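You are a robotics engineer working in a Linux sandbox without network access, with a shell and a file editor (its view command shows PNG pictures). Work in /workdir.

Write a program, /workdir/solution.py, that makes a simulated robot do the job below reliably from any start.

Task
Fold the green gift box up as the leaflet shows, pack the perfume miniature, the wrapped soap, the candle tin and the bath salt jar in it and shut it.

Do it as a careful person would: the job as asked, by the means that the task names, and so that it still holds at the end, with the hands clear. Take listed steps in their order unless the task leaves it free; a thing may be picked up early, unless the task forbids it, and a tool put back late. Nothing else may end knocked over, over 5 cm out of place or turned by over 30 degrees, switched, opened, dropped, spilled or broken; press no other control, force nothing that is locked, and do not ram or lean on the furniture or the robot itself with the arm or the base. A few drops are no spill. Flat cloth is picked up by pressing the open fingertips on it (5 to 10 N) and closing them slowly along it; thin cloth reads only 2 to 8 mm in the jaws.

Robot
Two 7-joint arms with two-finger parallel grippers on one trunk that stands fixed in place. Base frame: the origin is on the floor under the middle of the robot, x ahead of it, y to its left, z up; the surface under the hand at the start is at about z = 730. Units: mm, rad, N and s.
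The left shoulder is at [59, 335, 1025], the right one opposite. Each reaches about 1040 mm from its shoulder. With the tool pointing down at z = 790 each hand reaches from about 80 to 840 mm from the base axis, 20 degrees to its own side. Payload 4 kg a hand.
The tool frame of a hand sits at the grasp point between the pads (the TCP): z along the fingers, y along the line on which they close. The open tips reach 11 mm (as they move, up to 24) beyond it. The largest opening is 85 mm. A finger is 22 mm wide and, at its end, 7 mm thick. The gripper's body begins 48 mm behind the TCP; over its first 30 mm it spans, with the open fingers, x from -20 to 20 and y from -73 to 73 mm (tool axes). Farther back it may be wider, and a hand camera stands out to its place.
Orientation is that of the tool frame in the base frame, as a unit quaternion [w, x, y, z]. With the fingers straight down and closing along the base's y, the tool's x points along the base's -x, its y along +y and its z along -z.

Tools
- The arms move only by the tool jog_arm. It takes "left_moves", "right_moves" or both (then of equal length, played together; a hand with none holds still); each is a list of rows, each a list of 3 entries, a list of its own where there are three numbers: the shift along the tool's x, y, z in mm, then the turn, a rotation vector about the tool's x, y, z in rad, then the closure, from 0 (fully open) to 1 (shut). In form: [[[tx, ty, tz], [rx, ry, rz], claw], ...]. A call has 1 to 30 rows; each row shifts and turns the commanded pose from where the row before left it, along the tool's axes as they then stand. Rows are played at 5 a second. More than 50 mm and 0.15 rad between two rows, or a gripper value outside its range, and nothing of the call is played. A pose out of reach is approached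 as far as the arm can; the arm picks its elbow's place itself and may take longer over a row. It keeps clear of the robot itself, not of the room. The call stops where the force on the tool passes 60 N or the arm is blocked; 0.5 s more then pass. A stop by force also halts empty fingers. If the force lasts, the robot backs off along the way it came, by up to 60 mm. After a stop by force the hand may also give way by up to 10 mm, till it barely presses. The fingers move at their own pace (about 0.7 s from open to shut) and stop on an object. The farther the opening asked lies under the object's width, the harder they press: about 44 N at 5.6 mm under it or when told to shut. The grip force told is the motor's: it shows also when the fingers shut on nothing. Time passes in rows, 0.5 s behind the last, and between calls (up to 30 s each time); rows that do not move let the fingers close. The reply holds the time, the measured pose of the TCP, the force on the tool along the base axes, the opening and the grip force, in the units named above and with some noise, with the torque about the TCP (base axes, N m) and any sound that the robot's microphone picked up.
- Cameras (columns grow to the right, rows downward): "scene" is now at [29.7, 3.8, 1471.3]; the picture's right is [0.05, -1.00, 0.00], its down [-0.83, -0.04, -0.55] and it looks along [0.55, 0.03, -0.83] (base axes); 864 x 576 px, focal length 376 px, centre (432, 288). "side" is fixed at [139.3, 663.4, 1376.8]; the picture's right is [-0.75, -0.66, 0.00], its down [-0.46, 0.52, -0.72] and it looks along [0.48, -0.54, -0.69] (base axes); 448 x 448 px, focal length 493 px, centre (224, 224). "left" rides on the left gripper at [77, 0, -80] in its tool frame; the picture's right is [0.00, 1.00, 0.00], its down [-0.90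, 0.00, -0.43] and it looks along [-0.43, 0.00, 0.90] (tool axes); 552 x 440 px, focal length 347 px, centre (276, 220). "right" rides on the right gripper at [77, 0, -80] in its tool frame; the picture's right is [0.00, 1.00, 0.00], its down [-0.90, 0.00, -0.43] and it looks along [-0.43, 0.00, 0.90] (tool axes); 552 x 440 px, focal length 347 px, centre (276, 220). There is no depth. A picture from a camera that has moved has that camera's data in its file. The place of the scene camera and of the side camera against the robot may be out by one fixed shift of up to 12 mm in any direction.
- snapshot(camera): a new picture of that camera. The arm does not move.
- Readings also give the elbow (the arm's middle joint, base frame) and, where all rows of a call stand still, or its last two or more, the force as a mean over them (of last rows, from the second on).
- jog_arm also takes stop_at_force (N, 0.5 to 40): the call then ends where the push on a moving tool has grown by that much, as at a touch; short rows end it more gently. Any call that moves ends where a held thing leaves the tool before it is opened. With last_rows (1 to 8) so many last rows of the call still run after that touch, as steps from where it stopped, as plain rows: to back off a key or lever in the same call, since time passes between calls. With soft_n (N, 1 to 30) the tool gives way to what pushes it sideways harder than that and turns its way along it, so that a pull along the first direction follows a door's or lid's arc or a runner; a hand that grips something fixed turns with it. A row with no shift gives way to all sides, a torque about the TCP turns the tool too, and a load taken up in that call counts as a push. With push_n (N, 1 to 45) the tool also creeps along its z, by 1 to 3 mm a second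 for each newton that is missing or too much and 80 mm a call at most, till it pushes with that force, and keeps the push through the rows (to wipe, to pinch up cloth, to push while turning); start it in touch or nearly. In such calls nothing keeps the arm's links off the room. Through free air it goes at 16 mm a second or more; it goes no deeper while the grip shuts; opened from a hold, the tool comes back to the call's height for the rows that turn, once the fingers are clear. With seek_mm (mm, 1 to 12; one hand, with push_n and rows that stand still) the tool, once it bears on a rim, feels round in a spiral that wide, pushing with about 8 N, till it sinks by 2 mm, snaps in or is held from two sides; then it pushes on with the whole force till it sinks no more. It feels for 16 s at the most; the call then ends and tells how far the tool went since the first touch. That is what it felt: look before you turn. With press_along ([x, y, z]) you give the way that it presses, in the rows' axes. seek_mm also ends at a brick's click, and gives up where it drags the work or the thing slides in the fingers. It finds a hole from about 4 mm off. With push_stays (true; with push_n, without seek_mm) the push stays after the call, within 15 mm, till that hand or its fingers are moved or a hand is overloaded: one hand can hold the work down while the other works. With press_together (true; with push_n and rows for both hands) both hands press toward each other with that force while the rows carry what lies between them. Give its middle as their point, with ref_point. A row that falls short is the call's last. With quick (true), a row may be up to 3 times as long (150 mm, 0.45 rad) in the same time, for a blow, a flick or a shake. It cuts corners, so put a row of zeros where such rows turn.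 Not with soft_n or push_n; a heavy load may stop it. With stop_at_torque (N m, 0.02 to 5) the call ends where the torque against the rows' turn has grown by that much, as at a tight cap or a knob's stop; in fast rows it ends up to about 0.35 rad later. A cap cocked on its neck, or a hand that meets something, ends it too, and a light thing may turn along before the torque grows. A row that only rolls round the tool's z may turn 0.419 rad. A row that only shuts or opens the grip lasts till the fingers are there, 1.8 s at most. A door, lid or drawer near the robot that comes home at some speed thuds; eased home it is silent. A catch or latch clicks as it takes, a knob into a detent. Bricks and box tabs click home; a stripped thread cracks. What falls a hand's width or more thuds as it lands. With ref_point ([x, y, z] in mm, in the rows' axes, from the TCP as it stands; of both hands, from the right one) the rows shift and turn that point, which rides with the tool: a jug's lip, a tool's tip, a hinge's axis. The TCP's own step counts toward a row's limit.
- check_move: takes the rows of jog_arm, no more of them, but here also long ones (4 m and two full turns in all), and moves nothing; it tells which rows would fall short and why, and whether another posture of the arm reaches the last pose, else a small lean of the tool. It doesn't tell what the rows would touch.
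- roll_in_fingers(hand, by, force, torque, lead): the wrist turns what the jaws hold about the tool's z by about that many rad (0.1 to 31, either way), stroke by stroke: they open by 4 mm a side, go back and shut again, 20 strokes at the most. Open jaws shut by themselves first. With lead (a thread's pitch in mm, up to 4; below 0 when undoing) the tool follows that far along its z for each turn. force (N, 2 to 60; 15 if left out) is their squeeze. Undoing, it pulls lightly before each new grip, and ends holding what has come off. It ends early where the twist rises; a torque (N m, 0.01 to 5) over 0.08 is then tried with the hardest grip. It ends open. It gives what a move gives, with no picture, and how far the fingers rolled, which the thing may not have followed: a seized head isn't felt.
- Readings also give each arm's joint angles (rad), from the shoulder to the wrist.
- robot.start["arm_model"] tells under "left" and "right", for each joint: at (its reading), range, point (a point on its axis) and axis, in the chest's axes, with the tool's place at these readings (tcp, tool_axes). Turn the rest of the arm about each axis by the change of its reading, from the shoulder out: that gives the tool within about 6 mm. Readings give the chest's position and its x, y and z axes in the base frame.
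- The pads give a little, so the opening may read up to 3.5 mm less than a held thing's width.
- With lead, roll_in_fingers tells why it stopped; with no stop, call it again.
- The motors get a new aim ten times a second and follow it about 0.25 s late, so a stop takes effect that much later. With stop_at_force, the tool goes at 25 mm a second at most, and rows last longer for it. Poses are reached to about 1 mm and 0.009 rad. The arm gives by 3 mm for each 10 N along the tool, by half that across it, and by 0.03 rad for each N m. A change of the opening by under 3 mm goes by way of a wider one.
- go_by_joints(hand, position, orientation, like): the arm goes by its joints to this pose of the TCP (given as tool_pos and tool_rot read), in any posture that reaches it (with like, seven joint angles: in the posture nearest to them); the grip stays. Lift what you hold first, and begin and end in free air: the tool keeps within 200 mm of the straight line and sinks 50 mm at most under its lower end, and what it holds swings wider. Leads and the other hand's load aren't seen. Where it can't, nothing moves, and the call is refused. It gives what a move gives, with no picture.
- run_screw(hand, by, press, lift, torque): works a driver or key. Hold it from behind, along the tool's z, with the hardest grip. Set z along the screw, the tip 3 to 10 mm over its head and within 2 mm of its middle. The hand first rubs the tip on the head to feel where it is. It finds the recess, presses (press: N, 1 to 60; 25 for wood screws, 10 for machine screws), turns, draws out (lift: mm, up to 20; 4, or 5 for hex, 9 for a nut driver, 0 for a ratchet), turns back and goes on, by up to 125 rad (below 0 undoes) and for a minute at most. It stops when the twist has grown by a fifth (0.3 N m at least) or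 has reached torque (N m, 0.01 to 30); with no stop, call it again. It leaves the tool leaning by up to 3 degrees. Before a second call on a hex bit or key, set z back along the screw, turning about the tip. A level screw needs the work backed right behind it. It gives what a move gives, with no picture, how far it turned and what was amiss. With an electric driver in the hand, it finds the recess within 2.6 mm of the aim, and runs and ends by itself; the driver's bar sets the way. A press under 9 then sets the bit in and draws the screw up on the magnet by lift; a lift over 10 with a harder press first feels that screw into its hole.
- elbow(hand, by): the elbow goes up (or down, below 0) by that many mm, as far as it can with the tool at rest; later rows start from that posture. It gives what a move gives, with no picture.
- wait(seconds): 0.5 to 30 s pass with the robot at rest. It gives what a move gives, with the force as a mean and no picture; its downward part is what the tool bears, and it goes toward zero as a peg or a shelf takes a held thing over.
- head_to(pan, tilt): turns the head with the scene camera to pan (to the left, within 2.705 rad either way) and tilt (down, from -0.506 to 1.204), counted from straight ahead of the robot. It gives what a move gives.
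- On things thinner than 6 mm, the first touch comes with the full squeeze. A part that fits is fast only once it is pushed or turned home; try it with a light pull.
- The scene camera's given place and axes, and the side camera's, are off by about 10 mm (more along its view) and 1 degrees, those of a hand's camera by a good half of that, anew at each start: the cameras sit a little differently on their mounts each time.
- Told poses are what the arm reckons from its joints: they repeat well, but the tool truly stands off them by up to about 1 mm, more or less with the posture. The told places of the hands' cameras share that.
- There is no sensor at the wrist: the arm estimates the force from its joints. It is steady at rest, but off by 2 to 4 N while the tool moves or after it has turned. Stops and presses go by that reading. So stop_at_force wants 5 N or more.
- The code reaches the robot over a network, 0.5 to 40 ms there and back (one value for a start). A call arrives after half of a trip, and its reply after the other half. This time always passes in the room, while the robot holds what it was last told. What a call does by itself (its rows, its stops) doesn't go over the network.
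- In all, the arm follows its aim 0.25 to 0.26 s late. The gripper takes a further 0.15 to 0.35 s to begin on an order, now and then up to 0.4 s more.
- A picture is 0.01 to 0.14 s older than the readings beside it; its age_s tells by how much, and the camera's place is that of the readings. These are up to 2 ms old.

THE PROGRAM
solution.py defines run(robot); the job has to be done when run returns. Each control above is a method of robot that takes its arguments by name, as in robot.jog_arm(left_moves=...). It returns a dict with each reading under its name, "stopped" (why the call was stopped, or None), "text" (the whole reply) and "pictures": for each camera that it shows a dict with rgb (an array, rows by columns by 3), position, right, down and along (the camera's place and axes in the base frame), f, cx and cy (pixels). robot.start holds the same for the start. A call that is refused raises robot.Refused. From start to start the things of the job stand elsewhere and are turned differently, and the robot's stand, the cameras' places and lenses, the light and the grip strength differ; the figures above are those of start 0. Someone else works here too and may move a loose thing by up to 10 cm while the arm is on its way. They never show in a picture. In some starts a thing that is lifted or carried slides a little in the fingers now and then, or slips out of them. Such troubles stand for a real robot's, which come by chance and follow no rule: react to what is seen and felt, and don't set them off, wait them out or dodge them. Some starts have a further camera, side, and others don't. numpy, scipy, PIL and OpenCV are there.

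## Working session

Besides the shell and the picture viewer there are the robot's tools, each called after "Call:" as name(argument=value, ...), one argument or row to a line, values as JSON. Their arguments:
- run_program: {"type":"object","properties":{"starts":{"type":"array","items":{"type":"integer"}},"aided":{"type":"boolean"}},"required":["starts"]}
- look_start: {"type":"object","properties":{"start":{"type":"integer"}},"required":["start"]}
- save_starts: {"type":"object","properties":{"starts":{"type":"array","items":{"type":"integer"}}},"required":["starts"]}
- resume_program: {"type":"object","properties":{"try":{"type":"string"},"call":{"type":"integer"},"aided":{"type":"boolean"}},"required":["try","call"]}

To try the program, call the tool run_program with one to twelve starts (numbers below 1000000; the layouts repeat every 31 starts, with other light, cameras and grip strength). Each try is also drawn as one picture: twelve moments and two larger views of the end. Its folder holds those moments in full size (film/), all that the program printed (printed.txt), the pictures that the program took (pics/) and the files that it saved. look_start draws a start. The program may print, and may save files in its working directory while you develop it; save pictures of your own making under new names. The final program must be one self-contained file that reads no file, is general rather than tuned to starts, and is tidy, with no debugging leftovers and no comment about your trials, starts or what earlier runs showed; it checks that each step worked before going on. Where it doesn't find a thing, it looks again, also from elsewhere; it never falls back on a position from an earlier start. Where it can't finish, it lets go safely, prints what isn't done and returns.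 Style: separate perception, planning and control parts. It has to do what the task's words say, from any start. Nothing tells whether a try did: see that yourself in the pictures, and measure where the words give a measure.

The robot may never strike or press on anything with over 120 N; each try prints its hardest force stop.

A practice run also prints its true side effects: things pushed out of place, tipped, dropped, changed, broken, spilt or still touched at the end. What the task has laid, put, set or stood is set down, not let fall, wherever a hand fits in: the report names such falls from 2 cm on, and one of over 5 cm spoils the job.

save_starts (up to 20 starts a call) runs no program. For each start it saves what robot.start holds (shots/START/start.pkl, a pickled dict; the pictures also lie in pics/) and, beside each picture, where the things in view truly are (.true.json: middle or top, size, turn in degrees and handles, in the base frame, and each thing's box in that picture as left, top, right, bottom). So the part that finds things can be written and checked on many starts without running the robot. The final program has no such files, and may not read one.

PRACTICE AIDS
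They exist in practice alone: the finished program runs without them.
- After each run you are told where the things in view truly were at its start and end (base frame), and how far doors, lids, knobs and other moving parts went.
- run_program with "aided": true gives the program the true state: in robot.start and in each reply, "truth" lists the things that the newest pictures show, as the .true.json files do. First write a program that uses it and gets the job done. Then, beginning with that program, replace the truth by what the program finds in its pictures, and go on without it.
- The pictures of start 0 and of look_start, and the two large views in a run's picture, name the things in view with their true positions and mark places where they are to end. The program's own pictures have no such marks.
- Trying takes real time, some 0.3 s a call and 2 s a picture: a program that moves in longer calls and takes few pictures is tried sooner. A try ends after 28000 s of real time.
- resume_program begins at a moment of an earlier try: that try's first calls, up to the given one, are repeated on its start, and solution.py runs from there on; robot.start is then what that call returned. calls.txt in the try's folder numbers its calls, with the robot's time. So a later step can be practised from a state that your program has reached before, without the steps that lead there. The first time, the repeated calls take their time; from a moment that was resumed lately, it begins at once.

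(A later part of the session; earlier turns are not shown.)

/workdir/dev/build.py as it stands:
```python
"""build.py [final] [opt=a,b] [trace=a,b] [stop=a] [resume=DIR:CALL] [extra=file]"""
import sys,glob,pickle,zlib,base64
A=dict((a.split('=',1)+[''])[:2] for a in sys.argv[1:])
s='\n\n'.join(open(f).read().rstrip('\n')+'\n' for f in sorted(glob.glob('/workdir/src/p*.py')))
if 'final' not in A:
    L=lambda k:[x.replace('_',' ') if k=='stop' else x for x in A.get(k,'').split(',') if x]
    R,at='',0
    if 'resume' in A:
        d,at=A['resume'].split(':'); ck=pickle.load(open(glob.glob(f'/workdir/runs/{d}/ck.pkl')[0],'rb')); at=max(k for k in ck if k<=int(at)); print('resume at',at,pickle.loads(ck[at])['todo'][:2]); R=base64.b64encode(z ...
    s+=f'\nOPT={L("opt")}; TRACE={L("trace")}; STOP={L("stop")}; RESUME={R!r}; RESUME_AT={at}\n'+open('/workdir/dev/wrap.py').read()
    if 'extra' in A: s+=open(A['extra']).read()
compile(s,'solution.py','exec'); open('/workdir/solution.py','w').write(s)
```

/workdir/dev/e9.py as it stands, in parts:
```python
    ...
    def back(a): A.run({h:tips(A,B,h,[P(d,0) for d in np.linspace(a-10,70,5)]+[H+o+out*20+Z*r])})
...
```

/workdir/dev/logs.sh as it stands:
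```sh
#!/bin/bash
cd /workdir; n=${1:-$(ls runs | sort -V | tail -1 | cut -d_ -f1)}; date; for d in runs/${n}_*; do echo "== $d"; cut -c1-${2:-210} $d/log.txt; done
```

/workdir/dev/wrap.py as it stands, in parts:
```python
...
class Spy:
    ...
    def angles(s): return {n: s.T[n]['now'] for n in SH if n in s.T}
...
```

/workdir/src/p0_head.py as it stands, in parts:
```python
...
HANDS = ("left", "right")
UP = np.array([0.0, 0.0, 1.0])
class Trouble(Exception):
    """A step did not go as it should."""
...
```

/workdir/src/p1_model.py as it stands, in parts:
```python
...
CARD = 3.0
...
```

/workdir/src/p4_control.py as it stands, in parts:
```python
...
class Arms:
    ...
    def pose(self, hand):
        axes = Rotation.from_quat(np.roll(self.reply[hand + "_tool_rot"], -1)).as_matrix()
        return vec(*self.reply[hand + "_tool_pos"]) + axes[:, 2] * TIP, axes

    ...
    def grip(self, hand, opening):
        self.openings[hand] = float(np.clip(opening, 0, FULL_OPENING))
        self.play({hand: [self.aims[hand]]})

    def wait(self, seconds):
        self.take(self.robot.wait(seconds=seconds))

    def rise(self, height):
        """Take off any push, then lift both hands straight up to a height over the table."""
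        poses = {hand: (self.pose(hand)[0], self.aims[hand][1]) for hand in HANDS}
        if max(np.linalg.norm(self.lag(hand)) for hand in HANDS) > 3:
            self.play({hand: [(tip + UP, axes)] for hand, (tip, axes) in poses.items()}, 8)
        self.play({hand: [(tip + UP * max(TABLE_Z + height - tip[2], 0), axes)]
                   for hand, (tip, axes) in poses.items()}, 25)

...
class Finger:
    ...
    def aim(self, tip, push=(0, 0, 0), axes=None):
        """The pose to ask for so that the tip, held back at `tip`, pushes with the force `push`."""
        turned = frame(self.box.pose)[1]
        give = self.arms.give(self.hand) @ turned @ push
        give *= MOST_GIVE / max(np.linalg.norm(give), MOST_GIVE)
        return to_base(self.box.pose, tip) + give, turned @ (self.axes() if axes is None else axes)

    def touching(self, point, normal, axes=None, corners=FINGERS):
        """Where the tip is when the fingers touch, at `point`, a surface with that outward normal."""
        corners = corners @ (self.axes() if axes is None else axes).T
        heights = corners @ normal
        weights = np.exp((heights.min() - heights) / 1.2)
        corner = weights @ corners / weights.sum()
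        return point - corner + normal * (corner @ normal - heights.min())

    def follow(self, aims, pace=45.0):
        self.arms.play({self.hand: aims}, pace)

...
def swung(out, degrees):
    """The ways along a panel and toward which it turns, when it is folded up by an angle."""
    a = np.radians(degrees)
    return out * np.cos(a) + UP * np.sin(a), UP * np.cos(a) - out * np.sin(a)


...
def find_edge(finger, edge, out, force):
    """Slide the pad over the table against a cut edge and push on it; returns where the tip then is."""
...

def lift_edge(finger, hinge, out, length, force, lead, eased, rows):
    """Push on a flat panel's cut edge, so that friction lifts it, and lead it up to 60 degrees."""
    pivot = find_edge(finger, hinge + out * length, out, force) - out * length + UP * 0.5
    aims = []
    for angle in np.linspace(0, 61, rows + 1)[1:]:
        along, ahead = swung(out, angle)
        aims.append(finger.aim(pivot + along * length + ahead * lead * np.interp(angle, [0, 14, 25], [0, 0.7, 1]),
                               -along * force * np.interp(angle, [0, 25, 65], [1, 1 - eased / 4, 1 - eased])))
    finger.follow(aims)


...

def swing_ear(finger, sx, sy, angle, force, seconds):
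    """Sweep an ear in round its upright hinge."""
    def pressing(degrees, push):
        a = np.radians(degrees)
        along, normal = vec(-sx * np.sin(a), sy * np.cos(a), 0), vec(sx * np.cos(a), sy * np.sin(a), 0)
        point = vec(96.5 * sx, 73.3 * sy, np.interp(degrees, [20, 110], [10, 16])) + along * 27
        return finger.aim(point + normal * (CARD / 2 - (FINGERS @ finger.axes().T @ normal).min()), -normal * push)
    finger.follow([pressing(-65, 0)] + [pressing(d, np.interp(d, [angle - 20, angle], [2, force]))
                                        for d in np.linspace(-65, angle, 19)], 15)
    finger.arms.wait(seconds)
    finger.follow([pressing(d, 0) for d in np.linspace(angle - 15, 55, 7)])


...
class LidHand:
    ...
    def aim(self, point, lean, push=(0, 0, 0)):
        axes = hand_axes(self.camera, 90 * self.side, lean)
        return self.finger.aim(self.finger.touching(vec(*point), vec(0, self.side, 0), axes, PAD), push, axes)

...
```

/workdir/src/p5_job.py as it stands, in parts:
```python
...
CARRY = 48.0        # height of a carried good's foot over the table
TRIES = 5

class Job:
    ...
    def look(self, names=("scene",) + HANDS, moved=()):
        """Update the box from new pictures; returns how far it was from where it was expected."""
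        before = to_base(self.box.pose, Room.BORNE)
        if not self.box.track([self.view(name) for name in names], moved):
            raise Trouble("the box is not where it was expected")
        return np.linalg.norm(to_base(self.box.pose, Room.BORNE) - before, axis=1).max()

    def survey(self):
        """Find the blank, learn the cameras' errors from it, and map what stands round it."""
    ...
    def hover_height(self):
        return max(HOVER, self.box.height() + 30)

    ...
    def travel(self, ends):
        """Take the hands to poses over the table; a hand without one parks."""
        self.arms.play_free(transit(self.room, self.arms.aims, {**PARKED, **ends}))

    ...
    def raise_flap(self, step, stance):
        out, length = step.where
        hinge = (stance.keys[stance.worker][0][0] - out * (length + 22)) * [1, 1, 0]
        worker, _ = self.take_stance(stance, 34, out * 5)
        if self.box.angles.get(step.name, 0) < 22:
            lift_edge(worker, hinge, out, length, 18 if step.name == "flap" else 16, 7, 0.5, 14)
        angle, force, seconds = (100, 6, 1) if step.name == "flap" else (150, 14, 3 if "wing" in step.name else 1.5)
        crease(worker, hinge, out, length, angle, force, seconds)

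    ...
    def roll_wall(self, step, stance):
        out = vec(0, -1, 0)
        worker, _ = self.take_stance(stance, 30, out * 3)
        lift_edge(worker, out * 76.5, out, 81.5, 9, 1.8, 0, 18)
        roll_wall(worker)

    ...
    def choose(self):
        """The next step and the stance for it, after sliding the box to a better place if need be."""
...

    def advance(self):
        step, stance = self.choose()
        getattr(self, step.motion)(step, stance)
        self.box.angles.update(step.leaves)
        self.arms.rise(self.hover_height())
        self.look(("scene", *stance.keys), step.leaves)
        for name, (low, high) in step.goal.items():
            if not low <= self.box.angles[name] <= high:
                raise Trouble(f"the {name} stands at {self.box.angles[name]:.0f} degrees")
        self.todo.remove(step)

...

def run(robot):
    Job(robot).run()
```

```bash
cd /workdir; dev/logs.sh
```

```text
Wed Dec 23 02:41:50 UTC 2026
== runs/043_start1
  wait       t53 
#20 t53 RIGHT SIDE cost 0.3 box [488, 192, 46]: l [157, 0] cam0 lean0@-90; r [-30, 0] cam135 lean27@-225
  look0 slr  err [ 0.7 -0.1 -0.2]  0.2s
  hold_down  t63 Rs0 Rfe-0 Rbe0 |l 157.1,0.2,18.6 F1,-0,-2 |r -29.5,-0.5,6.7 F3,0,-30
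  look1 lr  err [ 0.3 -0.9 -0.3]  0.2s
  find_edge  t67 Rs0 Rfe-0 Rbe0 |l 146.0,-0.8,0.4 F-16,1,-2 |r -28.5,-0.3,6.6 F3,0,-30
  lift_edge  t71 Rs65 Rfe-0 Rbe0 |l 122.3,0.2,36.2 F-8,1,-4 |r -29.0,-0.1,6.5 F4,0,-30
  wait       t78 Rs148 Rfe-31 Rbe-31 |l 86.2,-0.2,16.5 F-10,-1,-13 |r -29.0,-0.2,6.5 F4,0,-30
  crease     t80 Rs79 Rfe-12 Rbe-12 |l 130.8,-0.9,26.9 F0,1,0 |r -29.0,-0.1,6.5 F4,0,-30
  look2 slr  err [ 0.3 -0.2 -0.2] Rs89/79 Rfe-38/-12 Rbe-38/-12 0.2s
  !! #42 t83 the right side stands at 79 degrees
  trouble    t83 Rs79 Rfe-12 Rbe-12 |l 130.5,-1.9,104.8 F-0,0,0 |r -29.2,-1.8,103.8 F-1,1,2
END #42 t83 real 118 cpu 10 Rs79 Rfe-12 Rbe-12 todo ['left side', 'right side', 'left back ear']
== runs/043_start21
  wait       t56 
#20 t56 RIGHT SIDE cost 0.3 box [602, -65, -55]: r [157, 0] cam0 lean0@-90; l [-30, 0] cam135 lean14@-180
  look0 srl  err [-1.2 -0.4  0.3]  0.2s
  hold_down  t65 Rs0 Rfe0 Rbe0 |l -29.3,-0.7,4.2 F3,0,-28 |r 156.8,-0.6,18.3 F1,1,-1
  look1 lr  err [-0.2  0.3  0.4]  0.1s
  find_edge  t70 Rs0 Rfe-0 Rbe0 |l -29.3,-2.0,4.1 F2,0,-27 |r 145.7,0.0,0.1 F-16,0,-3
  lift_edge  t73 Rs25 Rfe-0 Rbe0 |l -30.6,-1.9,4.1 F5,0,-28 |r 114.1,-2.2,31.2 F1,1,-1
  wait       t81 Rs146 Rfe-28 Rbe-28 |l -30.6,-1.9,4.1 F5,0,-28 |r 85.0,-0.0,16.7 F-8,1,-14
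  crease     t82 Rs79 Rfe-9 Rbe-10 |l -30.6,-1.9,4.1 F5,0,-28 |r 130.6,-0.3,27.4 F1,1,-1
  look2 srl  err [-1.4  0.1 -0.5] Rs89/79 Rfe-38/-9 Rbe-38/-10 0.2s
  !! #42 t85 the right side stands at 79 degrees
  trouble    t85 Rs79 Rfe-9 Rbe-10 |l -28.2,-0.5,104.7 F-1,-1,1 |r 132.6,2.4,104.6 F-0,1,0
END #42 t85 real 113 cpu 9 Rs79 Rfe-9 Rbe-10 todo ['left side', 'right side', 'left back ear']
== runs/043_start3
  wait       t52 
#20 t52 LEFT SIDE cost 0.8 box [609, 96, -38]: l [-157, 0] cam150 lean0@-90; r [30, 0] cam-45 lean27@-45
  look0 slr  err [ 0.4 -0.4  0.2]  0.2s
  hold_down  t61 Ls0 Lfe0 Lbe0 |l -157.3,-0.1,18.0 F0,0,-1 |r 30.3,0.1,7.2 F-4,-0,-24
  look1 lr  err [ 0.  -0.1  0.4]  0.2s
  find_edge  t67 Ls-0 Lfe0 Lbe0 |l -142.2,0.1,0.5 F16,-0,-3 |r 32.5,-0.4,7.3 F-5,0,-24
  lift_edge  t70 Ls68 Lfe0 Lbe0 |l -117.4,0.3,36.2 F5,-0,-5 |r 32.8,-0.5,7.3 F-5,0,-24
  wait       t78 Ls143 Lfe-19 Lbe-19 |l -85.3,-2.1,16.5 F7,3,-11 |r 32.8,-0.5,7.3 F-5,0,-24
  crease     t80 Ls77 Lfe-4 Lbe-4 |l -133.0,0.2,27.3 F0,-0,-1 |r 32.8,-0.5,7.3 F-5,0,-24
  look2 slr  err [ 0.5 -1.2  0.1] Ls89/77 Lfe-38/-4 Lbe-38/-4 0.2s
  !! #44 t82 the left side stands at 77 degrees
  trouble    t82 Ls77 Lfe-4 Lbe-4 |l -135.8,1.0,104.7 F-2,-1,1 |r 28.9,0.1,104.8 F0,1,-0
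END #44 t82 real 124 cpu 9 Ls77 Lfe-4 Lbe-4 todo ['left side', 'right side', 'left back ear']
```

```bash
cd /workdir; python3 - <<'E'
p='src/p4_control.py'; s=open(p).read()
a=s.index('def lift_edge'); b=s.index('def swing_ear')
s=s[:a]+'''def lift_edge(finger, hinge, out, length, force, lead, rows):
    """Push on a flat panel's cut edge, so that friction lifts it, and lead it up to 60 degrees."""
    pivot = find_edge(finger, hinge + out * length, out, force) - out * length + UP * 0.5
    aims = []
    for angle in np.linspace(0, 61, rows + 1)[1:]:
        along, ahead = swung(out, angle)
        tip = pivot + along * length + ahead * lead * np.interp(angle, [0, 14, 25, 60], [0, 0.7, 0.9, 0.4])
        aims.append(finger.aim(tip, -along * force * np.interp(angle, [25, 60], [1, 0.8])))
    finger.follow(aims)


def crease(finger, hinge, out, length, angle, force, seconds):
    """Push a half-raised panel upright and on to `angle`, so that it stands when it has sprung back."""
    radius, stand_off = 0.7 * length, finger.stand_off(out)

    def on_panel(degrees):
        along, ahead = swung(out, degrees)
        return finger.touching(hinge + UP * CARD / 2 + along * radius - ahead * CARD / 2, -ahead)

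    def pressing(degrees, push):
        return finger.aim(on_panel(degrees), swung(out, degrees)[1] * push)
    clear = hinge + stand_off + out * (length + 6)
    finger.follow([finger.aim(clear + UP * max(finger.tip()[2] - 4, 5)), finger.aim(clear + UP * 5)], 12)
    finger.follow([finger.aim(hinge + stand_off + out * length * np.cos(np.radians(d))
                              + UP * np.interp(d, [25, 90], [5, radius]), -out * 6) for d in np.linspace(25, 80, 8)]
                  + [pressing(d, np.interp(d, [80, angle - 20, angle], [4, min(force, 8), force]))
                     for d in np.linspace(84, angle, int((angle - 80) / 9) + 1)])
    for _ in range(3):
        short = (on_panel(angle) - finger.tip()) @ swung(out, angle)[1]
        if short < 0.6:
            break
        force += min(2.2 * short, 5)
        finger.follow([pressing(angle, force)])
    finger.arms.wait(seconds)
    finger.follow([pressing(d, 0) for d in np.linspace(angle - 10, 70, 5)]
                  + [finger.aim(hinge + stand_off + out * 24 + UP * radius)])


'''+s[b:]
open(p,'w').write(s)
p='src/p5_job.py'; s=open(p).read()
s=s.replace('18 if step.name == "flap" else 16, 7, 0.5, 14)','18 if step.name == "flap" else 16, 7, 14)').replace("81.5, 9, 1.8, 0, 18)","81.5, 9, 2.2, 18)")
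s=s.replace('''(100, 6, 1) if step.name == "flap" else (150, 14, 3 if "wing" in step.name else 1.5)
        crease(worker, hinge, out, length, angle, force, seconds)''','''(100, 6, 1) if step.name == "flap" else (157, 14, 2.5)
        again = self.tries.get(step.name, 0) * (self.box.angles.get(step.name, 0) > step.goal[step.name][0] - 15)
        crease(worker, hinge, out, length, angle + min(4 * again, 9), force, seconds * (1 + again))''')
a=s.index('    def advance(self):'); b=s.index('def run(robot):')
s=s[:a]+'''    def unmet(self, step):
        return [f"the {name} stands at {self.box.angles.get(name, 0):.0f} degrees"
                for name, (low, high) in step.goal.items() if not low <= self.box.angles.get(name, 0) <= high]

    def advance(self):
        self.step = None
        step, stance = self.choose()
        self.step = step
        getattr(self, step.motion)(step, stance)
        self.box.angles.update(step.leaves)
        self.arms.rise(self.hover_height())
        self.look(("scene", *stance.keys), step.leaves)
        if self.unmet(step):
            raise Trouble(", ".join(self.unmet(step)))
        self.todo.remove(step)

    def recover(self):
        """Let go, get clear and see how things stand."""
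        self.arms.rise(self.hover_height())
        self.arms.wait(0.5)
        self.arms.aims = {hand: self.arms.pose(hand) for hand in HANDS}
        for hand in HANDS:
            self.arms.grip(hand, 0)
        self.look(moved=self.step.leaves if self.step else ())

    def run(self):
        self.survey()
        while self.todo:
            try:
                self.advance()
            except Trouble:
                name = self.step.name if self.step else "slide"
                self.tries[name] = self.tries.get(name, 0) + 1
                if self.tries[name] >= TRIES:
                    raise
                self.recover()
        self.travel({})


'''+s[b:]
s=s.replace("TRIES = 5","TRIES = 3")
open(p,'w').write(s)
E
python3 dev/build.py opt=trueangles,truepose,wait,ck trace=lift_edge,roll_wall,pinch_wall,crease_lid,crease_back_wall,pin_lid,tuck_lid
```

```text
(no output)
```

Call:
run_program(
  starts=[1,3,21],
  aided=true,
)

```text
start 1: the program ran to its end; ended at 282 s after 214 calls; force stops 0; side effects: coffret is still touched; picture: runs/044_start1/film.png
truly, at the start (base frame, mm): green gift box middle [487.0, 192.0, 731.0], turned 47.0 degrees; perfume miniature middle [560.0, -215.0, 749.0], turned 176.0 degrees; green gift box inside top [486.0, 193.0, 733.0], turned 47.0 degrees; wrapped soap middle [477.0, -208.0, 749.0], turned 180.0 degrees; candle tin middle [568.0, -115.0, 750.0], turned 176.0 degrees; bath salt jar middle [484.0, -109.0, 751.0], turned 176.0 degrees; goods board middle [522.0, -164.0, 734.0], turned 176.0 degrees; green gift box back wall middle [418.0, 257.0, 731.0], turned to -0.0 degrees (shut 90.0, open 0.0); green gift box right side middle [567.0, 276.0, 731.0], turned to 0.0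 degrees (shut 90.0, open 0.0); green gift box right back ear middle [497.0, 341.0, 731.0], turned to 0.0 degrees (shut 90.0, open 0.0); green gift box front wall middle [557.0, 126.0, 731.0], turned to -0.0 degrees (shut 90.0, open 0.0); green gift box lid middle [352.0, 319.0, 731.0], turned to 0.0 degrees (shut 90.0, open 0.0); green gift box right front ear middle [637.0, 210.0, 731.0], turned to 0.0 degrees (shut 90.0, open 0.0); green gift box left side middle [408.0, 108.0, 731.0], turned to 0.0 degrees (shut 90.0, open 0.0); green gift box right lid wing middle [423.0, 398.0, 731.0], turned to 0.0 degrees (shut 90.0, open 0.0); green gift box left back ear middle [339.0, 173.0, 731.0], turned to 0.0 degrees (shut 90.0, open 0.0)
truly, at the end (base frame, mm): green gift box middle [474.0, 205.0, 731.0], turned 47.0 degrees; perfume miniature middle [560.0, -215.0, 749.0], turned 176.0 degrees; green gift box inside top [472.0, 206.0, 733.0], turned 47.0 degrees; wrapped soap middle [477.0, -208.0, 749.0], turned 180.0 degrees; candle tin middle [568.0, -115.0, 750.0], turned 176.0 degrees; bath salt jar middle [484.0, -109.0, 751.0], turned 176.0 degrees; green gift box wall top middle [545.0, 137.0, 767.0], turned to 25.0 degrees (shut 90.0, open 0.0); green gift box back wall middle [404.0, 270.0, 731.0], turned to 0.2 degrees (shut 90.0, open 0.0); green gift box front wall middle [537.0, 145.0, 748.0], turned to 56.9 degrees (shut 90.0, open 0.0); green gift box inner wall middle [543.0, 139.0, 789.0], turned to 15.5 degrees (shut 90.0, open 0.0); green gift box right back ear middle [476.0, 313.0, 755.0], turned to 91.8 degrees (shut 90.0, open 0.0); green gift box left back ear middle [367.0, 195.0, 755.0], turned to 95.2 degrees (shut 90.0, open 0.0);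 green gift box left front ear middle [476.0, 94.0, 756.0], turned to 79.7 degrees (shut 90.0, open 0.0); green gift box right side middle [543.0, 278.0, 750.0], turned to 75.2 degrees (shut 90.0, open 0.0); green gift box right front ear middle [583.0, 210.0, 756.0], turned to 82.4 degrees (shut 90.0, open 0.0); green gift box left side middle [404.0, 131.0, 750.0], turned to 74.8 degrees (shut 90.0, open 0.0)
truly, parts that move: green gift box back wall turns from 90 (shut) to 0 (open) degrees: -0 at the start, -0 to 0.2 on the way, 0.2 at the end; green gift box right side turns from 90 (shut) to 0 (open) degrees: 0 at the start, 0 to 160.4 on the way, 75.2 at the end; green gift box right back ear turns from 90 (shut) to 0 (open) degrees: 0 at the start, -77.9 to 159.5 on the way, 91.8 at the end; green gift box front wall turns from 90 (shut) to 0 (open) degrees: -0 at the start, -0 to 100 on the way, 56.9 at the end; green gift box lid turns from 90 (shut) to 0 (open) degrees: 0 at the start, 0 to 0 on the way, -0 at the end; green gift box right front ear turns from 90 (shut) to 0 (open) degrees: 0 at the start, -78 to 146.9 on the way, 82.4 at the end; green gift box left side turns from 90 (shut) to 0 (open) degrees: 0 at the start, 0 to 159.9 on the way, 74.8 at the end; green gift box right lid wing turns from 90 (shut) to 0 (open) degrees: 0 at the start, 0 to 0 on the way, 0 at the end

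start 3: the program ran to its end; ended at 340 s after 239 calls; force stops 0; side effects: none; picture: runs/044_start3/film.png
truly, at the start (base frame, mm): green gift box middle [609.0, 97.0, 731.0], turned -39.0 degrees; perfume miniature middle [601.0, -135.0, 749.0], turned -103.0 degrees; green gift box inside top [610.0, 98.0, 733.0], turned -39.0 degrees; wrapped soap middle [582.0, -217.0, 749.0], turned -99.0 degrees; candle tin middle [504.0, -112.0, 750.0], turned -103.0 degrees; bath salt jar middle [485.0, -194.0, 751.0], turned -103.0 degrees; green gift box left side middle [519.0, 169.0, 731.0], turned to 0.0 degrees (shut 90.0, open 0.0); green gift box left front ear middle [459.0, 93.0, 731.0], turned to 0.0 degrees (shut 90.0, open 0.0); goods board middle [545.0, -165.0, 734.0], turned -103.0 degrees; green gift box front wall middle [549.0, 22.0, 731.0], turned to -0.0 degrees (shut 90.0, open 0.0); green gift box wall top middle [535.0, 4.0, 731.0], turned to -0.0 degrees (shut 90.0, open 0.0); green gift box inner wall middle [522.0, -13.0, 731.0], turned to 0.0 degrees (shut 90.0, open 0.0); green gift box left back ear middle [578.0, 243.0, 731.0], turned to 0.0 degrees (shut 90.0, open 0.0); green gift box back wall middle [669.0, 172.0, 731.0], turned to -0.0 degrees (shut 90.0, open 0.0); green gift box right side middle [700.0, 24.0, 731.0], turned to 0.0 degrees (shut 90.0, open 0.0); green gift box right front ear middle [639.0, -51.0, 731.0], turned to 0.0 degrees (shut 90.0, open 0.0)
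truly, at the end (base frame, mm): green gift box middle [467.0, 97.0, 731.0], turned -59.0 degrees; perfume miniature middle [601.0, -135.0, 749.0], turned -103.0 degrees; green gift box inside top [469.0, 98.0, 733.0], turned -59.0 degrees; wrapped soap middle [582.0, -217.0, 749.0], turned -99.0 degrees; candle tin middle [504.0, -112.0, 750.0], turned -103.0 degrees; bath salt jar middle [485.0, -194.0, 751.0], turned -103.0 degrees; green gift box back wall middle [550.0, 146.0, 732.0], turned to 0.1 degrees (shut 90.0, open 0.0); green gift box left back ear middle [489.0, 199.0, 753.0], turned to 95.2 degrees (shut 90.0, open 0.0); green gift box right back ear middle [567.0, 69.0, 751.0], turned to 93.7 degrees (shut 90.0, open 0.0); green gift box left front ear middle [362.0, 122.0, 753.0], turned to 78.8 degrees (shut 90.0, open 0.0); green gift box right front ear middle [438.0, -6.0, 751.0], turned to 77.9 degrees (shut 90.0, open 0.0); green gift box front wall middle [385.0, 48.0, 732.0], turned to 1.2 degrees (shut 90.0, open 0.0); green gift box right side middle [517.0, 14.0, 751.0], turned to 89.2 degrees (shut 90.0, open 0.0); green gift box left side middle [417.0, 182.0, 751.0], turned to 83.7 degrees (shut 90.0, open 0.0); green gift box wall top middle [366.0, 37.0, 732.0], turned to -1.0 degrees (shut 90.0, open 0.0); green gift box inner wall middle [347.0, 25.0, 732.0], turned to -0.6 degrees (shut 90.0, open 0.0)
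truly, parts that move: green gift box left side turns from 90 (shut) to 0 (open) degrees: 0 at the start, 0 to 159.2 on the way, 83.7 at the end; green gift box left front ear turns from 90 (shut) to 0 (open) degrees: 0 at the start, -74 to 147.9 on the way, 78.8 at the end; green gift box front wall turns from 90 (shut) to 0 (open) degrees: -0 at the start, -0 to 1.2 on the way, 1.2 at the end; green gift box wall top turns from 90 (shut) to 0 (open) degrees: -0 at the start, -1 to 0.1 on the way, -1 at the end; green gift box inner wall turns from 90 (shut) to 0 (open) degrees: 0 at the start, -0.6 to 0.3 on the way, -0.6 at the end; green gift box left back ear turns from 90 (shut) to 0 (open) degrees: 0 at the start, -74 to 165.2 on the way, 95.2 at the end; green gift box back wall turns from 90 (shut) to 0 (open) degrees: -0 at the start, -0.1 to 0.3 on the way, 0.1 at the end; green gift box right side turns from 90 (shut) to 0 (open) degrees: 0 at the start, 0 to 159.9 on the way, 89.2 at the end

start 21: the program ran to its end; ended at 306 s after 224 calls; force stops 0; side effects: none; picture: runs/044_start21/film.png
truly, at the start (base frame, mm): green gift box middle [603.0, -65.0, 731.0], turned -56.0 degrees; perfume miniature middle [396.0, -268.0, 749.0], turned -34.0 degrees; green gift box inside top [604.0, -64.0, 733.0], turned -56.0 degrees; wrapped soap middle [466.0, -315.0, 749.0], turned -30.0 degrees; candle tin middle [340.0, -351.0, 750.0], turned -34.0 degrees; bath salt jar middle [410.0, -398.0, 751.0], turned -34.0 degrees; green gift box left front ear middle [458.0, -24.0, 731.0], turned to 0.0 degrees (shut 90.0, open 0.0); green gift box left side middle [538.0, 31.0, 731.0], turned to 0.0 degrees (shut 90.0, open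 0.0); green gift box inner wall middle [487.0, -143.0, 731.0], turned to 0.0 degrees (shut 90.0, open 0.0); green gift box wall top middle [505.0, -131.0, 731.0], turned to -0.0 degrees (shut 90.0, open 0.0); green gift box front wall middle [523.0, -119.0, 731.0], turned to -0.0 degrees (shut 90.0, open 0.0); goods board middle [404.0, -331.0, 734.0], turned -34.0 degrees; green gift box left back ear middle [617.0, 84.0, 731.0], turned to 0.0 degrees (shut 90.0, open 0.0); green gift box right front ear middle [587.0, -215.0, 731.0], turned to 0.0 degrees (shut 90.0, open 0.0); green gift box back wall middle [682.0, -11.0, 731.0], turned to -0.0 degrees (shut 90.0, open 0.0); green gift box right side middle [667.0, -161.0, 731.0], turned to 0.0 degrees (shut 90.0, open 0.0)
truly, at the end (base frame, mm): green gift box middle [600.0, -64.0, 731.0], turned -56.0 degrees; perfume miniature middle [396.0, -268.0, 749.0], turned -34.0 degrees; green gift box inside top [602.0, -63.0, 733.0], turned -56.0 degrees; wrapped soap middle [466.0, -315.0, 749.0], turned -30.0 degrees; candle tin middle [340.0, -351.0, 750.0], turned -34.0 degrees; bath salt jar middle [410.0, -398.0, 751.0], turned -34.0 degrees; green gift box left back ear middle [616.0, 40.0, 753.0], turned to 94.5 degrees (shut 90.0, open 0.0); green gift box back wall middle [680.0, -10.0, 732.0], turned to 0.0 degrees (shut 90.0, open 0.0); green gift box right back ear middle [702.0, -88.0, 753.0], turned to 95.8 degrees (shut 90.0, open 0.0); green gift box right front ear middle [578.0, -171.0, 753.0], turned to 76.2 degrees (shut 90.0, open 0.0); green gift box left front ear middle [493.0, -45.0, 754.0], turned to 77.9 degrees (shut 90.0, open 0.0); green gift box front wall middle [521.0, -118.0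, 732.0], turned to 0.6 degrees (shut 90.0, open 0.0); green gift box right side middle [656.0, -146.0, 751.0], turned to 83.8 degrees (shut 90.0, open 0.0); green gift box left side middle [545.0, 18.0, 750.0], turned to 81.7 degrees (shut 90.0, open 0.0); green gift box wall top middle [503.0, -131.0, 732.0], turned to -0.6 degrees (shut 90.0, open 0.0); green gift box inner wall middle [484.0, -143.0, 732.0], turned to -0.5 degrees (shut 90.0, open 0.0)
truly, parts that move: green gift box left front ear turns from 90 (shut) to 0 (open) degrees: 0 at the start, -75.3 to 147.6 on the way, 77.9 at the end; green gift box left side turns from 90 (shut) to 0 (open) degrees: 0 at the start, 0 to 159.6 on the way, 81.7 at the end; green gift box inner wall turns from 90 (shut) to 0 (open) degrees: 0 at the start, -0.5 to 0 on the way, -0.5 at the end; green gift box wall top turns from 90 (shut) to 0 (open) degrees: -0 at the start, -0.6 to -0 on the way, -0.6 at the end; green gift box front wall turns from 90 (shut) to 0 (open) degrees: -0 at the start, -0 to 0.6 on the way, 0.6 at the end; green gift box left back ear turns from 90 (shut) to 0 (open) degrees: 0 at the start, -75.2 to 164.5 on the way, 94.5 at the end; green gift box right front ear turns from 90 (shut) to 0 (open) degrees: 0 at the start, -78.3 to 149.5 on the way, 76.2 at the end; green gift box back wall turns from 90 (shut) to 0 (open) degrees: -0 at the start, -0 to 0.3 on the way, 0 at the end
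```

```bash
cd /workdir; dev/logs.sh
```

```text
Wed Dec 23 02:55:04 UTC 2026
== runs/044_start1
  wait       t53 
@20
#20 t53 RIGHT SIDE cost 0.3 box [488, 192, 46]: l [157, 0] cam0 lean0@-90; r [-30, 0] cam135 lean27@-225
  lift_edge  t71 Rs63 Rfe-0 Rbe0 |l 126.2,0.4,34.6 F-10,0,-9 |r -29.4,-0.2,6.7 F5,-0,-31
  wait       t81 Rs160 Rfe-78 Rbe-78 |l 82.2,0.5,11.7 F-9,-0,-19 |r -29.4,-0.2,6.7 F5,-0,-31
  look2 slr  err [-0.6 -0.6 -0.4] Rs89/90 Rfe-38/-41 Rbe-38/-41 0.2s
  wait       t87 Rs90 Rfe-41 Rbe-41 |l 133.1,0.7,105.5 F-1,0,-1 |r -29.1,-0.9,104.5 F1,1,0
@45
#45 t87 LEFT SIDE cost 0.5 box [486, 190, 46]: r [-157, 0] cam-0 lean0@-90; l [52, 0] cam0 lean27@0
  lift_edge  t105 Ls61 Lfe0 Lbe0 |l 53.3,1.7,7.1 F-6,-0,-33 |r -123.9,-0.4,33.6 F9,0,-10
  wait       t115 Ls160 Lfe-76 Lbe-76 |l 53.3,1.6,7.1 F-6,0,-33 |r -80.8,-0.1,11.3 F5,-0,-17
  look5 srl  err [ 0.5 -0.4 -0.4] Ls89/90 Lfe-38/-40 Lbe-38/-40 0.2s
  wait       t121 Ls90 Lfe-40 Lbe-40 |l 52.4,0.5,105.1 F-0,-1,-0 |r -131.6,-2.9,104.7 F-1,1,1
@71
#71 t121 RIGHT FRONT EAR cost 0.2 box [487, 191, 46]: l [140, -70] cam0 lean0@-90; r [-5, 10] cam135 lean27@-225
  look7 lr  err [-0.1 -2.  -0.2]  0.1s
  wait       t136 Rfe146 |l 71.7,-56.1,16.4 F1,-0,-1 |r -3.9,10.2,6.9 F-0,1,-21
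  look8 slr  err [ 0.1 -0.4 -0.4] Rfe80/78 0.2s
  wait       t142 Rfe78 |l 82.1,-103.1,105.1 F0,0,-0 |r -5.5,9.1,104.8 F0,0,0
@89
#89 t142 LEFT FRONT EAR cost 0.3 box [487, 191, 46]: r [-140, -70] cam0 lean0@-90; l [40, 35] cam-0 lean27@45
  wait       t157 Lfe149 |l 41.1,34.8,6.5 F-0,2,-18 |r -71.7,-56.2,15.7 F-0,0,-0
  look11 srl  err [ 0.1 -0.6 -0.3] Lfe80/80 0.2s
  wait       t163 Lfe80 |l 40.0,34.3,104.1 F0,1,2 |r -83.3,-103.9,104.7 F-0,0,1
@107
#107 t163 LEFT BACK EAR cost 0.3 box [487, 191, 46]: r [-140, 70] cam0 lean0@-90; l [40, -35] cam0 lean27@0
  wait       t179 Lbe165 |l 40.7,-35.1,7.3 F0,1,-21 |r -78.6,51.3,14.9 F1,0,-1
  look14 srl  err [ 0.6 -0.4 -0.5] Lbe92/95 0.2s
  wait       t184 Lbe95 |l 39.4,-35.9,104.7 F1,1,1 |r -83.8,102.5,104.8 F-0,-0,0
@125
#125 t184 RIGHT BACK EAR cost 0.4 box [487, 191, 46]: l [140, 70] cam0 lean12@0; r [-5, -10] cam-45 lean14@-180
  wait       t201 Rbe159 |l 77.9,51.6,17.2 F0,-0,-1 |r -2.0,-11.3,4.1 F-1,0,-19
  look17 slr  err [ 0.6  0.1 -0.2] Rbe92/92 0.2s
  wait       t207 Rbe92 |l 81.0,101.6,105.2 F-0,0,-0 |r -4.0,-10.8,105.0 F-1,1,0
@143
#143 t207 FRONT WALL cost 0.6 box [487, 191, 46]: r [0, -180] cam-90 lean14@-180; l [0, 35] cam90 lean27@45
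  lift_edge  t223 FW1 WT-0 IW-0 |l 1.0,34.7,6.0 F-1,-1,-25 |r -2.3,-122.0,67.3 F0,0,-0
  roll_wall  t232 FW1 WT-0 IW-0 |l 1.0,34.7,6.0 F-1,-1,-25 |r 0.9,-36.6,13.7 F-2,0,1
  look20 srl  err [ 0.6  0.6 -0.4] FW87/1 WT88/-0 IW60/-0 0.2s
  !! #164 t235 the front wall stands at 1 degrees, the wall top stands at -0 degrees, the inner wall stands at -0 degrees
  trouble    t235 FW1 WT-0 IW-0 |l 1.4,34.4,105.5 F-1,0,-1 |r 0.9,-37.3,104.0 F-2,0,2
  wait       t237 FW1 WT-0 IW-0 |l 2.2,33.7,105.0 F-1,2,1 |r 2.0,-37.8,104.3 F-2,0,2
  look21 slr  err [ 0.7  0.4 -0.4] FW1/1 WT-0/-0 IW-0/-0 0.2s
  wait       t240 FW1 WT-0 IW-0 |l 2.3,33.9,105.0 F0,0,0 |r 2.0,-37.7,104.2 F-0,-0,0
@172
#172 t240 FRONT WALL cost 0.6 box [487, 191, 46]: r [0, -180] cam-90 lean14@-180; l [0, 35] cam90 lean27@45
  lift_edge  t254 FW51 WT12 IW10 |l 0.7,34.4,6.1 F-1,-1,-25 |r -0.6,-126.4,70.1 F-1,4,-3
  roll_wall  t263 FW100 WT48 IW33 |l 0.9,34.4,6.1 F-1,-1,-25 |r 7.4,-44.9,43.2 F8,8,-35
  look24 srl  err [  6.9 -12.6  -0.4] FW87/57 WT88/25 IW60/16 0.2s
  !! #193 t266 the front wall stands at 57 degrees, the wall top stands at 25 degrees, the inner wall stands at 16 degrees
  trouble    t266 FW57 WT25 IW16 |l -0.0,14.6,105.3 F-0,1,-0 |r 7.1,-64.6,105.0 F-2,0,1
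  wait       t268 FW57 WT25 IW16 |l 0.8,13.7,109.9 F-1,2,-0 |r 7.9,-64.9,109.2 F-2,0,1
  look25 slr  err [ 1.  -0.6 -0.5] FW57/57 WT25/25 IW16/16 0.2s
  wait       t271 FW57 WT25 IW16 |l 0.4,14.8,109.9 F0,0,0 |r 8.2,-63.8,109.3 F0,0,-0
@201
#201 t271 FRONT WALL cost 0.7 box [474, 204, 46]: r [0, -180] cam-90 lean14@-180; l [0, 35] cam90 lean27@45
  look27 lr  err [-0.6 -1.3 -2.3]  0.1s
  !! #214 t282 the card's edge was not where it was seen
  trouble    t282 FW57 WT25 IW16 |l -0.4,34.7,6.2 F-0,-1,-25 |r 0.2,-150.6,0.6 F0,1,-2
  lift_edge  t282 FW57 WT25 IW16 |l -0.4,34.7,6.2 F-0,-1,-25 |r 0.2,-150.6,0.6 F0,1,-2
END #214 t282 real 530 cpu 18 Ls75 Rs75 Lfe80 Rfe82 Lbe95 Rbe92 FW57 WT25 IW16 todo ['front wall', 'tabs', 'left wing']
== runs/044_start21
  wait       t56 
@20
#20 t56 RIGHT SIDE cost 0.3 box [602, -65, -55]: r [157, 0] cam0 lean0@-90; l [-30, 0] cam135 lean14@-180
  lift_edge  t73 Rs60 Rfe-0 Rbe0 |l -30.8,-0.8,4.2 F5,-0,-29 |r 125.8,-0.5,33.5 F-10,-1,-8
  wait       t84 Rs160 Rfe-78 Rbe-78 |l -30.9,-0.8,4.2 F5,-0,-29 |r 81.3,0.5,11.0 F-10,-2,-21
  look2 srl  err [-1.6  0.7 -0.2] Rs89/91 Rfe-38/-42 Rbe-38/-42 0.2s
  wait       t90 Rs91 Rfe-42 Rbe-42 |l -27.8,-0.1,104.2 F-2,-0,2 |r 134.7,3.0,105.5 F-1,-1,-0
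@46
#46 t90 LEFT SIDE cost 0.6 box [600, -63, -56]: l [-157, 0] cam150 lean0@-90; r [30, 0] cam45 lean14@0
  look4 lr  err [-2.5 -1.6 -0.1]  0.1s
  lift_edge  t105 Ls57 Lfe0 Lbe0 |l -128.0,-0.8,31.9 F11,1,-8 |r 30.2,2.9,3.8 F-5,-1,-27
  wait       t116 Ls160 Lfe-75 Lbe-75 |l -84.2,-2.2,10.3 F8,2,-17 |r 30.4,3.0,3.8 F-5,-1,-27
  look5 slr  err [-0.2 -0.4 -0. ] Ls89/89 Lfe-38/-38 Lbe-38/-38 0.2s
  wait       t122 Ls89 Lfe-38 Lbe-38 |l -134.8,-1.6,104.9 F0,0,0 |r 30.0,1.2,105.1 F-1,-0,0
@72
#72 t122 RIGHT FRONT EAR cost 0.2 box [601, -65, -56]: r [140, -70] cam0 lean0@-90; l [-5, 10] cam135 lean27@-225
  wait       t134 Rfe149 |l -4.4,10.9,7.4 F-1,-0,-21 |r 72.0,-56.7,17.2 F0,1,-1
  look8 srl  err [-0.   0.4 -0.2] Rfe80/79 0.2s
  wait       t140 Rfe79 |l -4.8,9.9,104.6 F-1,-0,1 |r 82.9,-102.6,105.6 F0,1,-1
@90
#90 t140 LEFT BACK EAR cost 0.4 box [601, -64, -56]: l [-140, 70] cam0 lean0@-90; r [40, -35] cam0 lean27@-45
  wait       t159 Lbe164 |l -77.8,51.7,15.2 F0,-0,-1 |r 39.0,-34.6,6.0 F0,-1,-18
  look11 slr  err [-0.3 -0.3  0.4] Lbe92/95 0.2s
  wait       t165 Lbe95 |l -84.3,102.6,105.3 F-0,-1,-0 |r 38.4,-35.6,105.4 F-0,0,-1
@108
#108 t165 LEFT FRONT EAR cost 0.4 box [602, -66, -55]: l [-140, -70] cam-90 lean0@-90; r [40, 35] cam0 lean14@-45
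  wait       t179 Lfe146 |l -70.8,-58.2,16.2 F1,1,-1 |r 40.7,34.6,4.1 F-0,-2,-19
  look14 slr  err [-0.2 -0.9  0.3] Lfe80/78 0.2s
  wait       t185 Lfe78 |l -82.8,-100.4,105.1 F1,1,-0 |r 40.8,36.7,105.5 F-0,0,-1
@126
#126 t185 RIGHT BACK EAR cost 0.8 box [601, -66, -55]: r [140, 70] cam-0 lean12@-90; l [-40, -35] cam135 lean14@-225
  wait       t206 Rbe166 |l -40.1,-35.7,5.0 F0,0,-21 |r 79.4,50.6,16.1 F1,1,-0
  look17 srl  err [ 0.1 -0.5  0.2] Rbe92/96 0.2s
  wait       t212 Rbe96 |l -41.0,-35.8,105.0 F0,1,-0 |r 83.7,102.4,104.4 F0,0,1
@145
#145 t212 FRONT WALL cost 1.3 box [602, -66, -55]: r [0, -180] cam-60 lean0@-90; l [0, 52] cam135 lean27@-225
  lift_edge  t229 FW1 WT-0 IW-0 |l -2.2,50.6,7.5 F1,-2,-26 |r 0.1,-125.6,69.7 F-0,0,-0
  roll_wall  t238 FW1 WT-0 IW-0 |l -2.3,50.5,7.5 F1,-2,-26 |r 0.5,-35.6,14.3 F-1,-0,-0
  look20 srl  err [-1.7 -2.2  0.3] FW87/1 WT88/-0 IW60/-0 0.2s
  !! #166 t241 the front wall stands at 1 degrees, the wall top stands at -0 degrees, the inner wall stands at -0 degrees
  trouble    t241 FW1 WT-0 IW-0 |l -1.9,53.8,105.5 F3,1,-1 |r 2.1,-32.5,104.9 F-0,0,0
  wait       t243 FW1 WT-0 IW-0 |l -2.6,53.6,105.6 F1,0,-1 |r 2.1,-32.1,105.2 F-0,-0,-0
  look21 slr  err [-1.9 -2.4  0.3] FW1/1 WT-0/-0 IW-0/-0 0.2s
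  wait       t246 FW1 WT-0 IW-0 |l -2.6,53.9,105.6 F0,0,0 |r 2.1,-31.9,105.1 F-0,-0,0
@174
#174 t246 FRONT WALL cost 1.3 box [600, -67, -55]: r [0, -180] cam-60 lean0@-90; l [0, 52] cam135 lean27@-225
  lift_edge  t260 FW0 WT-0 IW-0 |l -2.0,49.0,7.7 F1,-2,-26 |r 0.7,-124.5,68.9 F-1,-1,1
  roll_wall  t270 FW0 WT-0 IW-0 |l -2.1,48.9,7.7 F1,-2,-26 |r 1.2,-35.8,14.7 F-1,0,-1
  look24 srl  err [-1.4 -1.5  0.3] FW87/0 WT88/-0 IW60/-0 0.2s
  !! #195 t272 the front wall stands at 0 degrees, the wall top stands at -0 degrees, the inner wall stands at -0 degrees
  trouble    t272 FW0 WT-0 IW-0 |l -1.2,51.6,105.6 F2,1,-1 |r 4.2,-31.9,105.2 F-2,-1,0
  wait       t275 FW0 WT-0 IW-0 |l -1.7,51.4,106.4 F1,0,-1 |r 6.0,-30.8,104.6 F-2,-2,2
  look25 slr  err [-1.1 -1.3  0.4] FW0/0 WT-0/-0 IW-0/-0 0.2s
  wait       t278 FW0 WT-0 IW-0 |l -1.6,51.0,106.5 F0,0,-0 |r 5.9,-31.2,104.6 F0,0,0
@203
#203 t278 FRONT WALL cost 1.2 box [599, -66, -55]: r [0, -180] cam-60 lean0@-90; l [0, 52] cam135 lean27@-225
  lift_edge  t292 FW1 WT-1 IW-0 |l -2.4,49.9,7.5 F1,-3,-26 |r 0.8,-124.6,69.7 F-1,-1,0
  roll_wall  t303 FW1 WT-1 IW-0 |l -2.4,49.8,7.5 F1,-3,-26 |r 0.7,-35.3,14.8 F-1,-1,-1
  look28 srl  err [-1.  -2.   0.4] FW87/1 WT88/-1 IW60/-0 0.2s
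  !! #224 t306 the front wall stands at 1 degrees, the wall top stands at -1 degrees, the inner wall stands at -0 degrees
  trouble    t306 FW1 WT-1 IW-0 |l -1.1,53.3,105.0 F1,-0,-0 |r 3.1,-30.6,105.4 F-1,-2,0
END #224 t306 real 535 cpu 18 Ls82 Rs84 Lfe78 Rfe76 Lbe94 Rbe96 todo ['front wall', 'tabs', 'left wing']
== runs/044_start3
  wait       t52 
@20
#20 t52 LEFT SIDE cost 0.8 box [609, 96, -38]: l [-157, 0] cam150 lean0@-90; r [30, 0] cam-45 lean27@-45
  lift_edge  t69 Ls58 Lfe0 Lbe0 |l -126.3,0.2,32.3 F10,-1,-7 |r 32.4,-0.2,7.2 F-6,0,-24
  wait       t79 Ls159 Lfe-74 Lbe-74 |l -84.2,-1.9,10.2 F7,2,-15 |r 32.4,-0.2,7.2 F-6,0,-24
  look2 slr  err [ 1.  -0.5  0.4] Ls89/89 Lfe-38/-37 Lbe-38/-37 0.2s
  wait       t85 Ls89 Lfe-37 Lbe-37 |l -134.5,1.7,104.8 F-1,-1,1 |r 30.2,-0.5,104.6 F-0,1,0
@46
#46 t85 RIGHT SIDE cost 0.9 box [610, 94, -38]: r [157, 0] cam-0 lean14@-90; l [-5, 0] cam180 lean27@-225
  lift_edge  t101 Rs59 Rfe0 Rbe0 |l -6.3,1.9,6.2 F7,-0,-32 |r 125.6,-1.2,33.5 F-9,-1,-8
  wait       t112 Rs160 Rfe-76 Rbe-76 |l -6.3,1.8,6.2 F7,-0,-32 |r 81.3,3.4,11.9 F-7,2,-18
  look5 srl  err [-0.2  0.4 -0.2] Rs89/91 Rfe-38/-40 Rbe-38/-40 0.2s
  wait       t118 Rs91 Rfe-40 Rbe-40 |l -3.8,1.5,105.5 F-1,-1,-0 |r 132.2,0.3,105.2 F0,1,-1
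@72
#72 t118 LEFT BACK EAR cost 0.3 box [607, 96, -39]: l [-140, 70] cam0 lean0@-90; r [40, -35] cam0 lean27@-45
  wait       t139 Lbe165 |l -78.6,51.6,15.1 F1,-0,-1 |r 40.4,-35.1,6.3 F-0,-0,-19
  look8 slr  err [-0.2 -0.3 -0.1] Lbe92/95 0.2s
  wait       t145 Lbe95 |l -83.5,101.3,104.9 F0,1,0 |r 40.8,-36.0,105.0 F-0,1,-0
@91
#91 t145 LEFT FRONT EAR cost 0.4 box [607, 95, -39]: r [-140, -70] cam180 lean0@-90; l [40, 35] cam-0 lean27@-225
  wait       t163 Lfe148 |l 40.9,34.8,6.6 F-2,-1,-19 |r -72.7,-56.7,16.5 F0,1,-1
  look11 srl  err [ 0.5 -0.6 -0.3] Lfe80/79 0.2s
  wait       t169 Lfe79 |l 40.7,36.1,104.7 F0,-1,0 |r -82.2,-102.6,104.7 F-0,0,0
@110
#110 t169 RIGHT FRONT EAR cost 0.4 box [608, 95, -39]: r [140, -70] cam-0 lean12@-90; l [-5, 10] cam135 lean14@-225
  wait       t188 Rfe147 |l -3.6,10.6,5.1 F-1,-0,-21 |r 71.8,-56.8,16.8 F1,1,-1
  look14 srl  err [ 0.1  0.1 -0.2] Rfe80/78 0.2s
  wait       t194 Rfe78 |l -4.5,10.6,105.4 F1,0,-1 |r 80.7,-100.5,105.4 F1,0,-1
@129
#129 t194 RIGHT BACK EAR cost 1.1 box [607, 96, -39]: l [140, 70] cam0 lean12@-180; r [-40, -35] cam180 lean14@-90
  wait       t216 Rbe162 |l 77.5,49.0,17.3 F1,1,-0 |r -40.8,-34.7,2.8 F0,-1,-19
  look17 slr  err [ 0.4 -0.5 -0.1] Rbe92/94 0.2s
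  wait       t222 Rbe94 |l 83.1,101.0,105.2 F0,1,-0 |r -40.7,-34.7,104.8 F-0,-0,0
@148
#148 t222 SLIDE left [607, 95, -39] -> [467, 95, -59]
  look19 sl  err [-3.  4. -1.]  0.1s
#160 t244 FRONT WALL cost 0.9 box [468, 97, -59]: r [0, -180] cam-120 lean0@-90; l [0, 52] cam135 lean27@90
  lift_edge  t262 FW0 WT0 IW0 |l 0.5,51.1,6.1 F-1,-3,-26 |r 0.9,-125.7,69.5 F-0,-0,-0
  roll_wall  t271 FW0 WT0 IW0 |l 0.4,51.0,6.1 F-1,-3,-26 |r 0.7,-36.0,14.3 F-1,0,-1
  look22 srl  err [ 0.3 -0.1 -0.4] FW87/0 WT88/0 IW60/0 0.2s
  !! #181 t274 the front wall stands at 0 degrees, the wall top stands at 0 degrees, the inner wall stands at 0 degrees
  trouble    t274 FW0 WT0 IW0 |l 0.6,51.7,106.3 F-0,1,-2 |r 1.7,-33.8,105.3 F-1,-1,-0
  wait       t276 FW0 WT0 IW0 |l 0.8,51.5,107.0 F-0,0,-1 |r 2.8,-33.3,104.9 F-1,-1,1
  look23 slr  err [ 0.1 -0.3 -0.3] FW0/0 WT0/0 IW0/0 0.2s
  wait       t279 FW0 WT0 IW0 |l 0.8,51.6,107.0 F-0,0,0 |r 2.7,-33.1,104.9 F0,0,0
@189
#189 t279 FRONT WALL cost 0.9 box [468, 96, -59]: r [0, -180] cam-120 lean0@-90; l [0, 52] cam45 lean27@90
  lift_edge  t294 FW1 WT-0 IW-0 |l 0.9,51.0,6.0 F-1,-3,-26 |r 0.4,-125.8,70.2 F0,-0,-1
  roll_wall  t304 FW1 WT-0 IW-0 |l 0.8,50.9,6.1 F-1,-3,-26 |r 0.7,-35.1,15.1 F-1,-1,-2
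  look26 srl  err [ 0.4 -0.5 -0.4] FW87/1 WT88/-0 IW60/-0 0.2s
  !! #210 t307 the front wall stands at 1 degrees, the wall top stands at -0 degrees, the inner wall stands at -0 degrees
  trouble    t307 FW1 WT-0 IW-0 |l -0.4,51.6,105.9 F1,1,-2 |r 0.5,-33.4,105.3 F-0,-1,-0
  wait       t309 FW1 WT-0 IW-0 |l -0.4,51.4,106.2 F0,0,-1 |r 0.6,-32.8,105.7 F-0,-1,-0
  look27 slr  err [-0.  -0.5 -0.4] FW1/1 WT-0/-0 IW-0/-0 0.2s
  wait       t312 FW1 WT-0 IW-0 |l -0.2,51.8,106.2 F0,0,0 |r 0.9,-32.5,105.6 F0,0,0
@218
#218 t312 FRONT WALL cost 0.9 box [467, 96, -59]: r [0, -180] cam-120 lean0@-90; l [0, 52] cam135 lean27@90
  lift_edge  t328 FW1 WT-1 IW-1 |l -0.0,51.7,6.1 F-0,-4,-26 |r 0.4,-124.7,69.6 F0,-2,1
  roll_wall  t337 FW1 WT-1 IW-1 |l -0.1,51.6,6.1 F-0,-4,-26 |r 0.3,-35.7,14.1 F-0,-0,-0
  look30 srl  err [ 0.8 -0.3 -0.5] FW87/1 WT88/-1 IW60/-1 0.2s
  !! #239 t340 the front wall stands at 1 degrees, the wall top stands at -1 degrees, the inner wall stands at -1 degrees
  trouble    t340 FW1 WT-1 IW-1 |l -1.0,52.5,106.2 F1,1,-2 |r 0.0,-33.6,105.2 F-0,-1,-0
END #239 t340 real 634 cpu 23 Ls84 Rs89 Lfe79 Rfe78 Lbe95 Rbe94 todo ['front wall', 'tabs', 'left wing']
```

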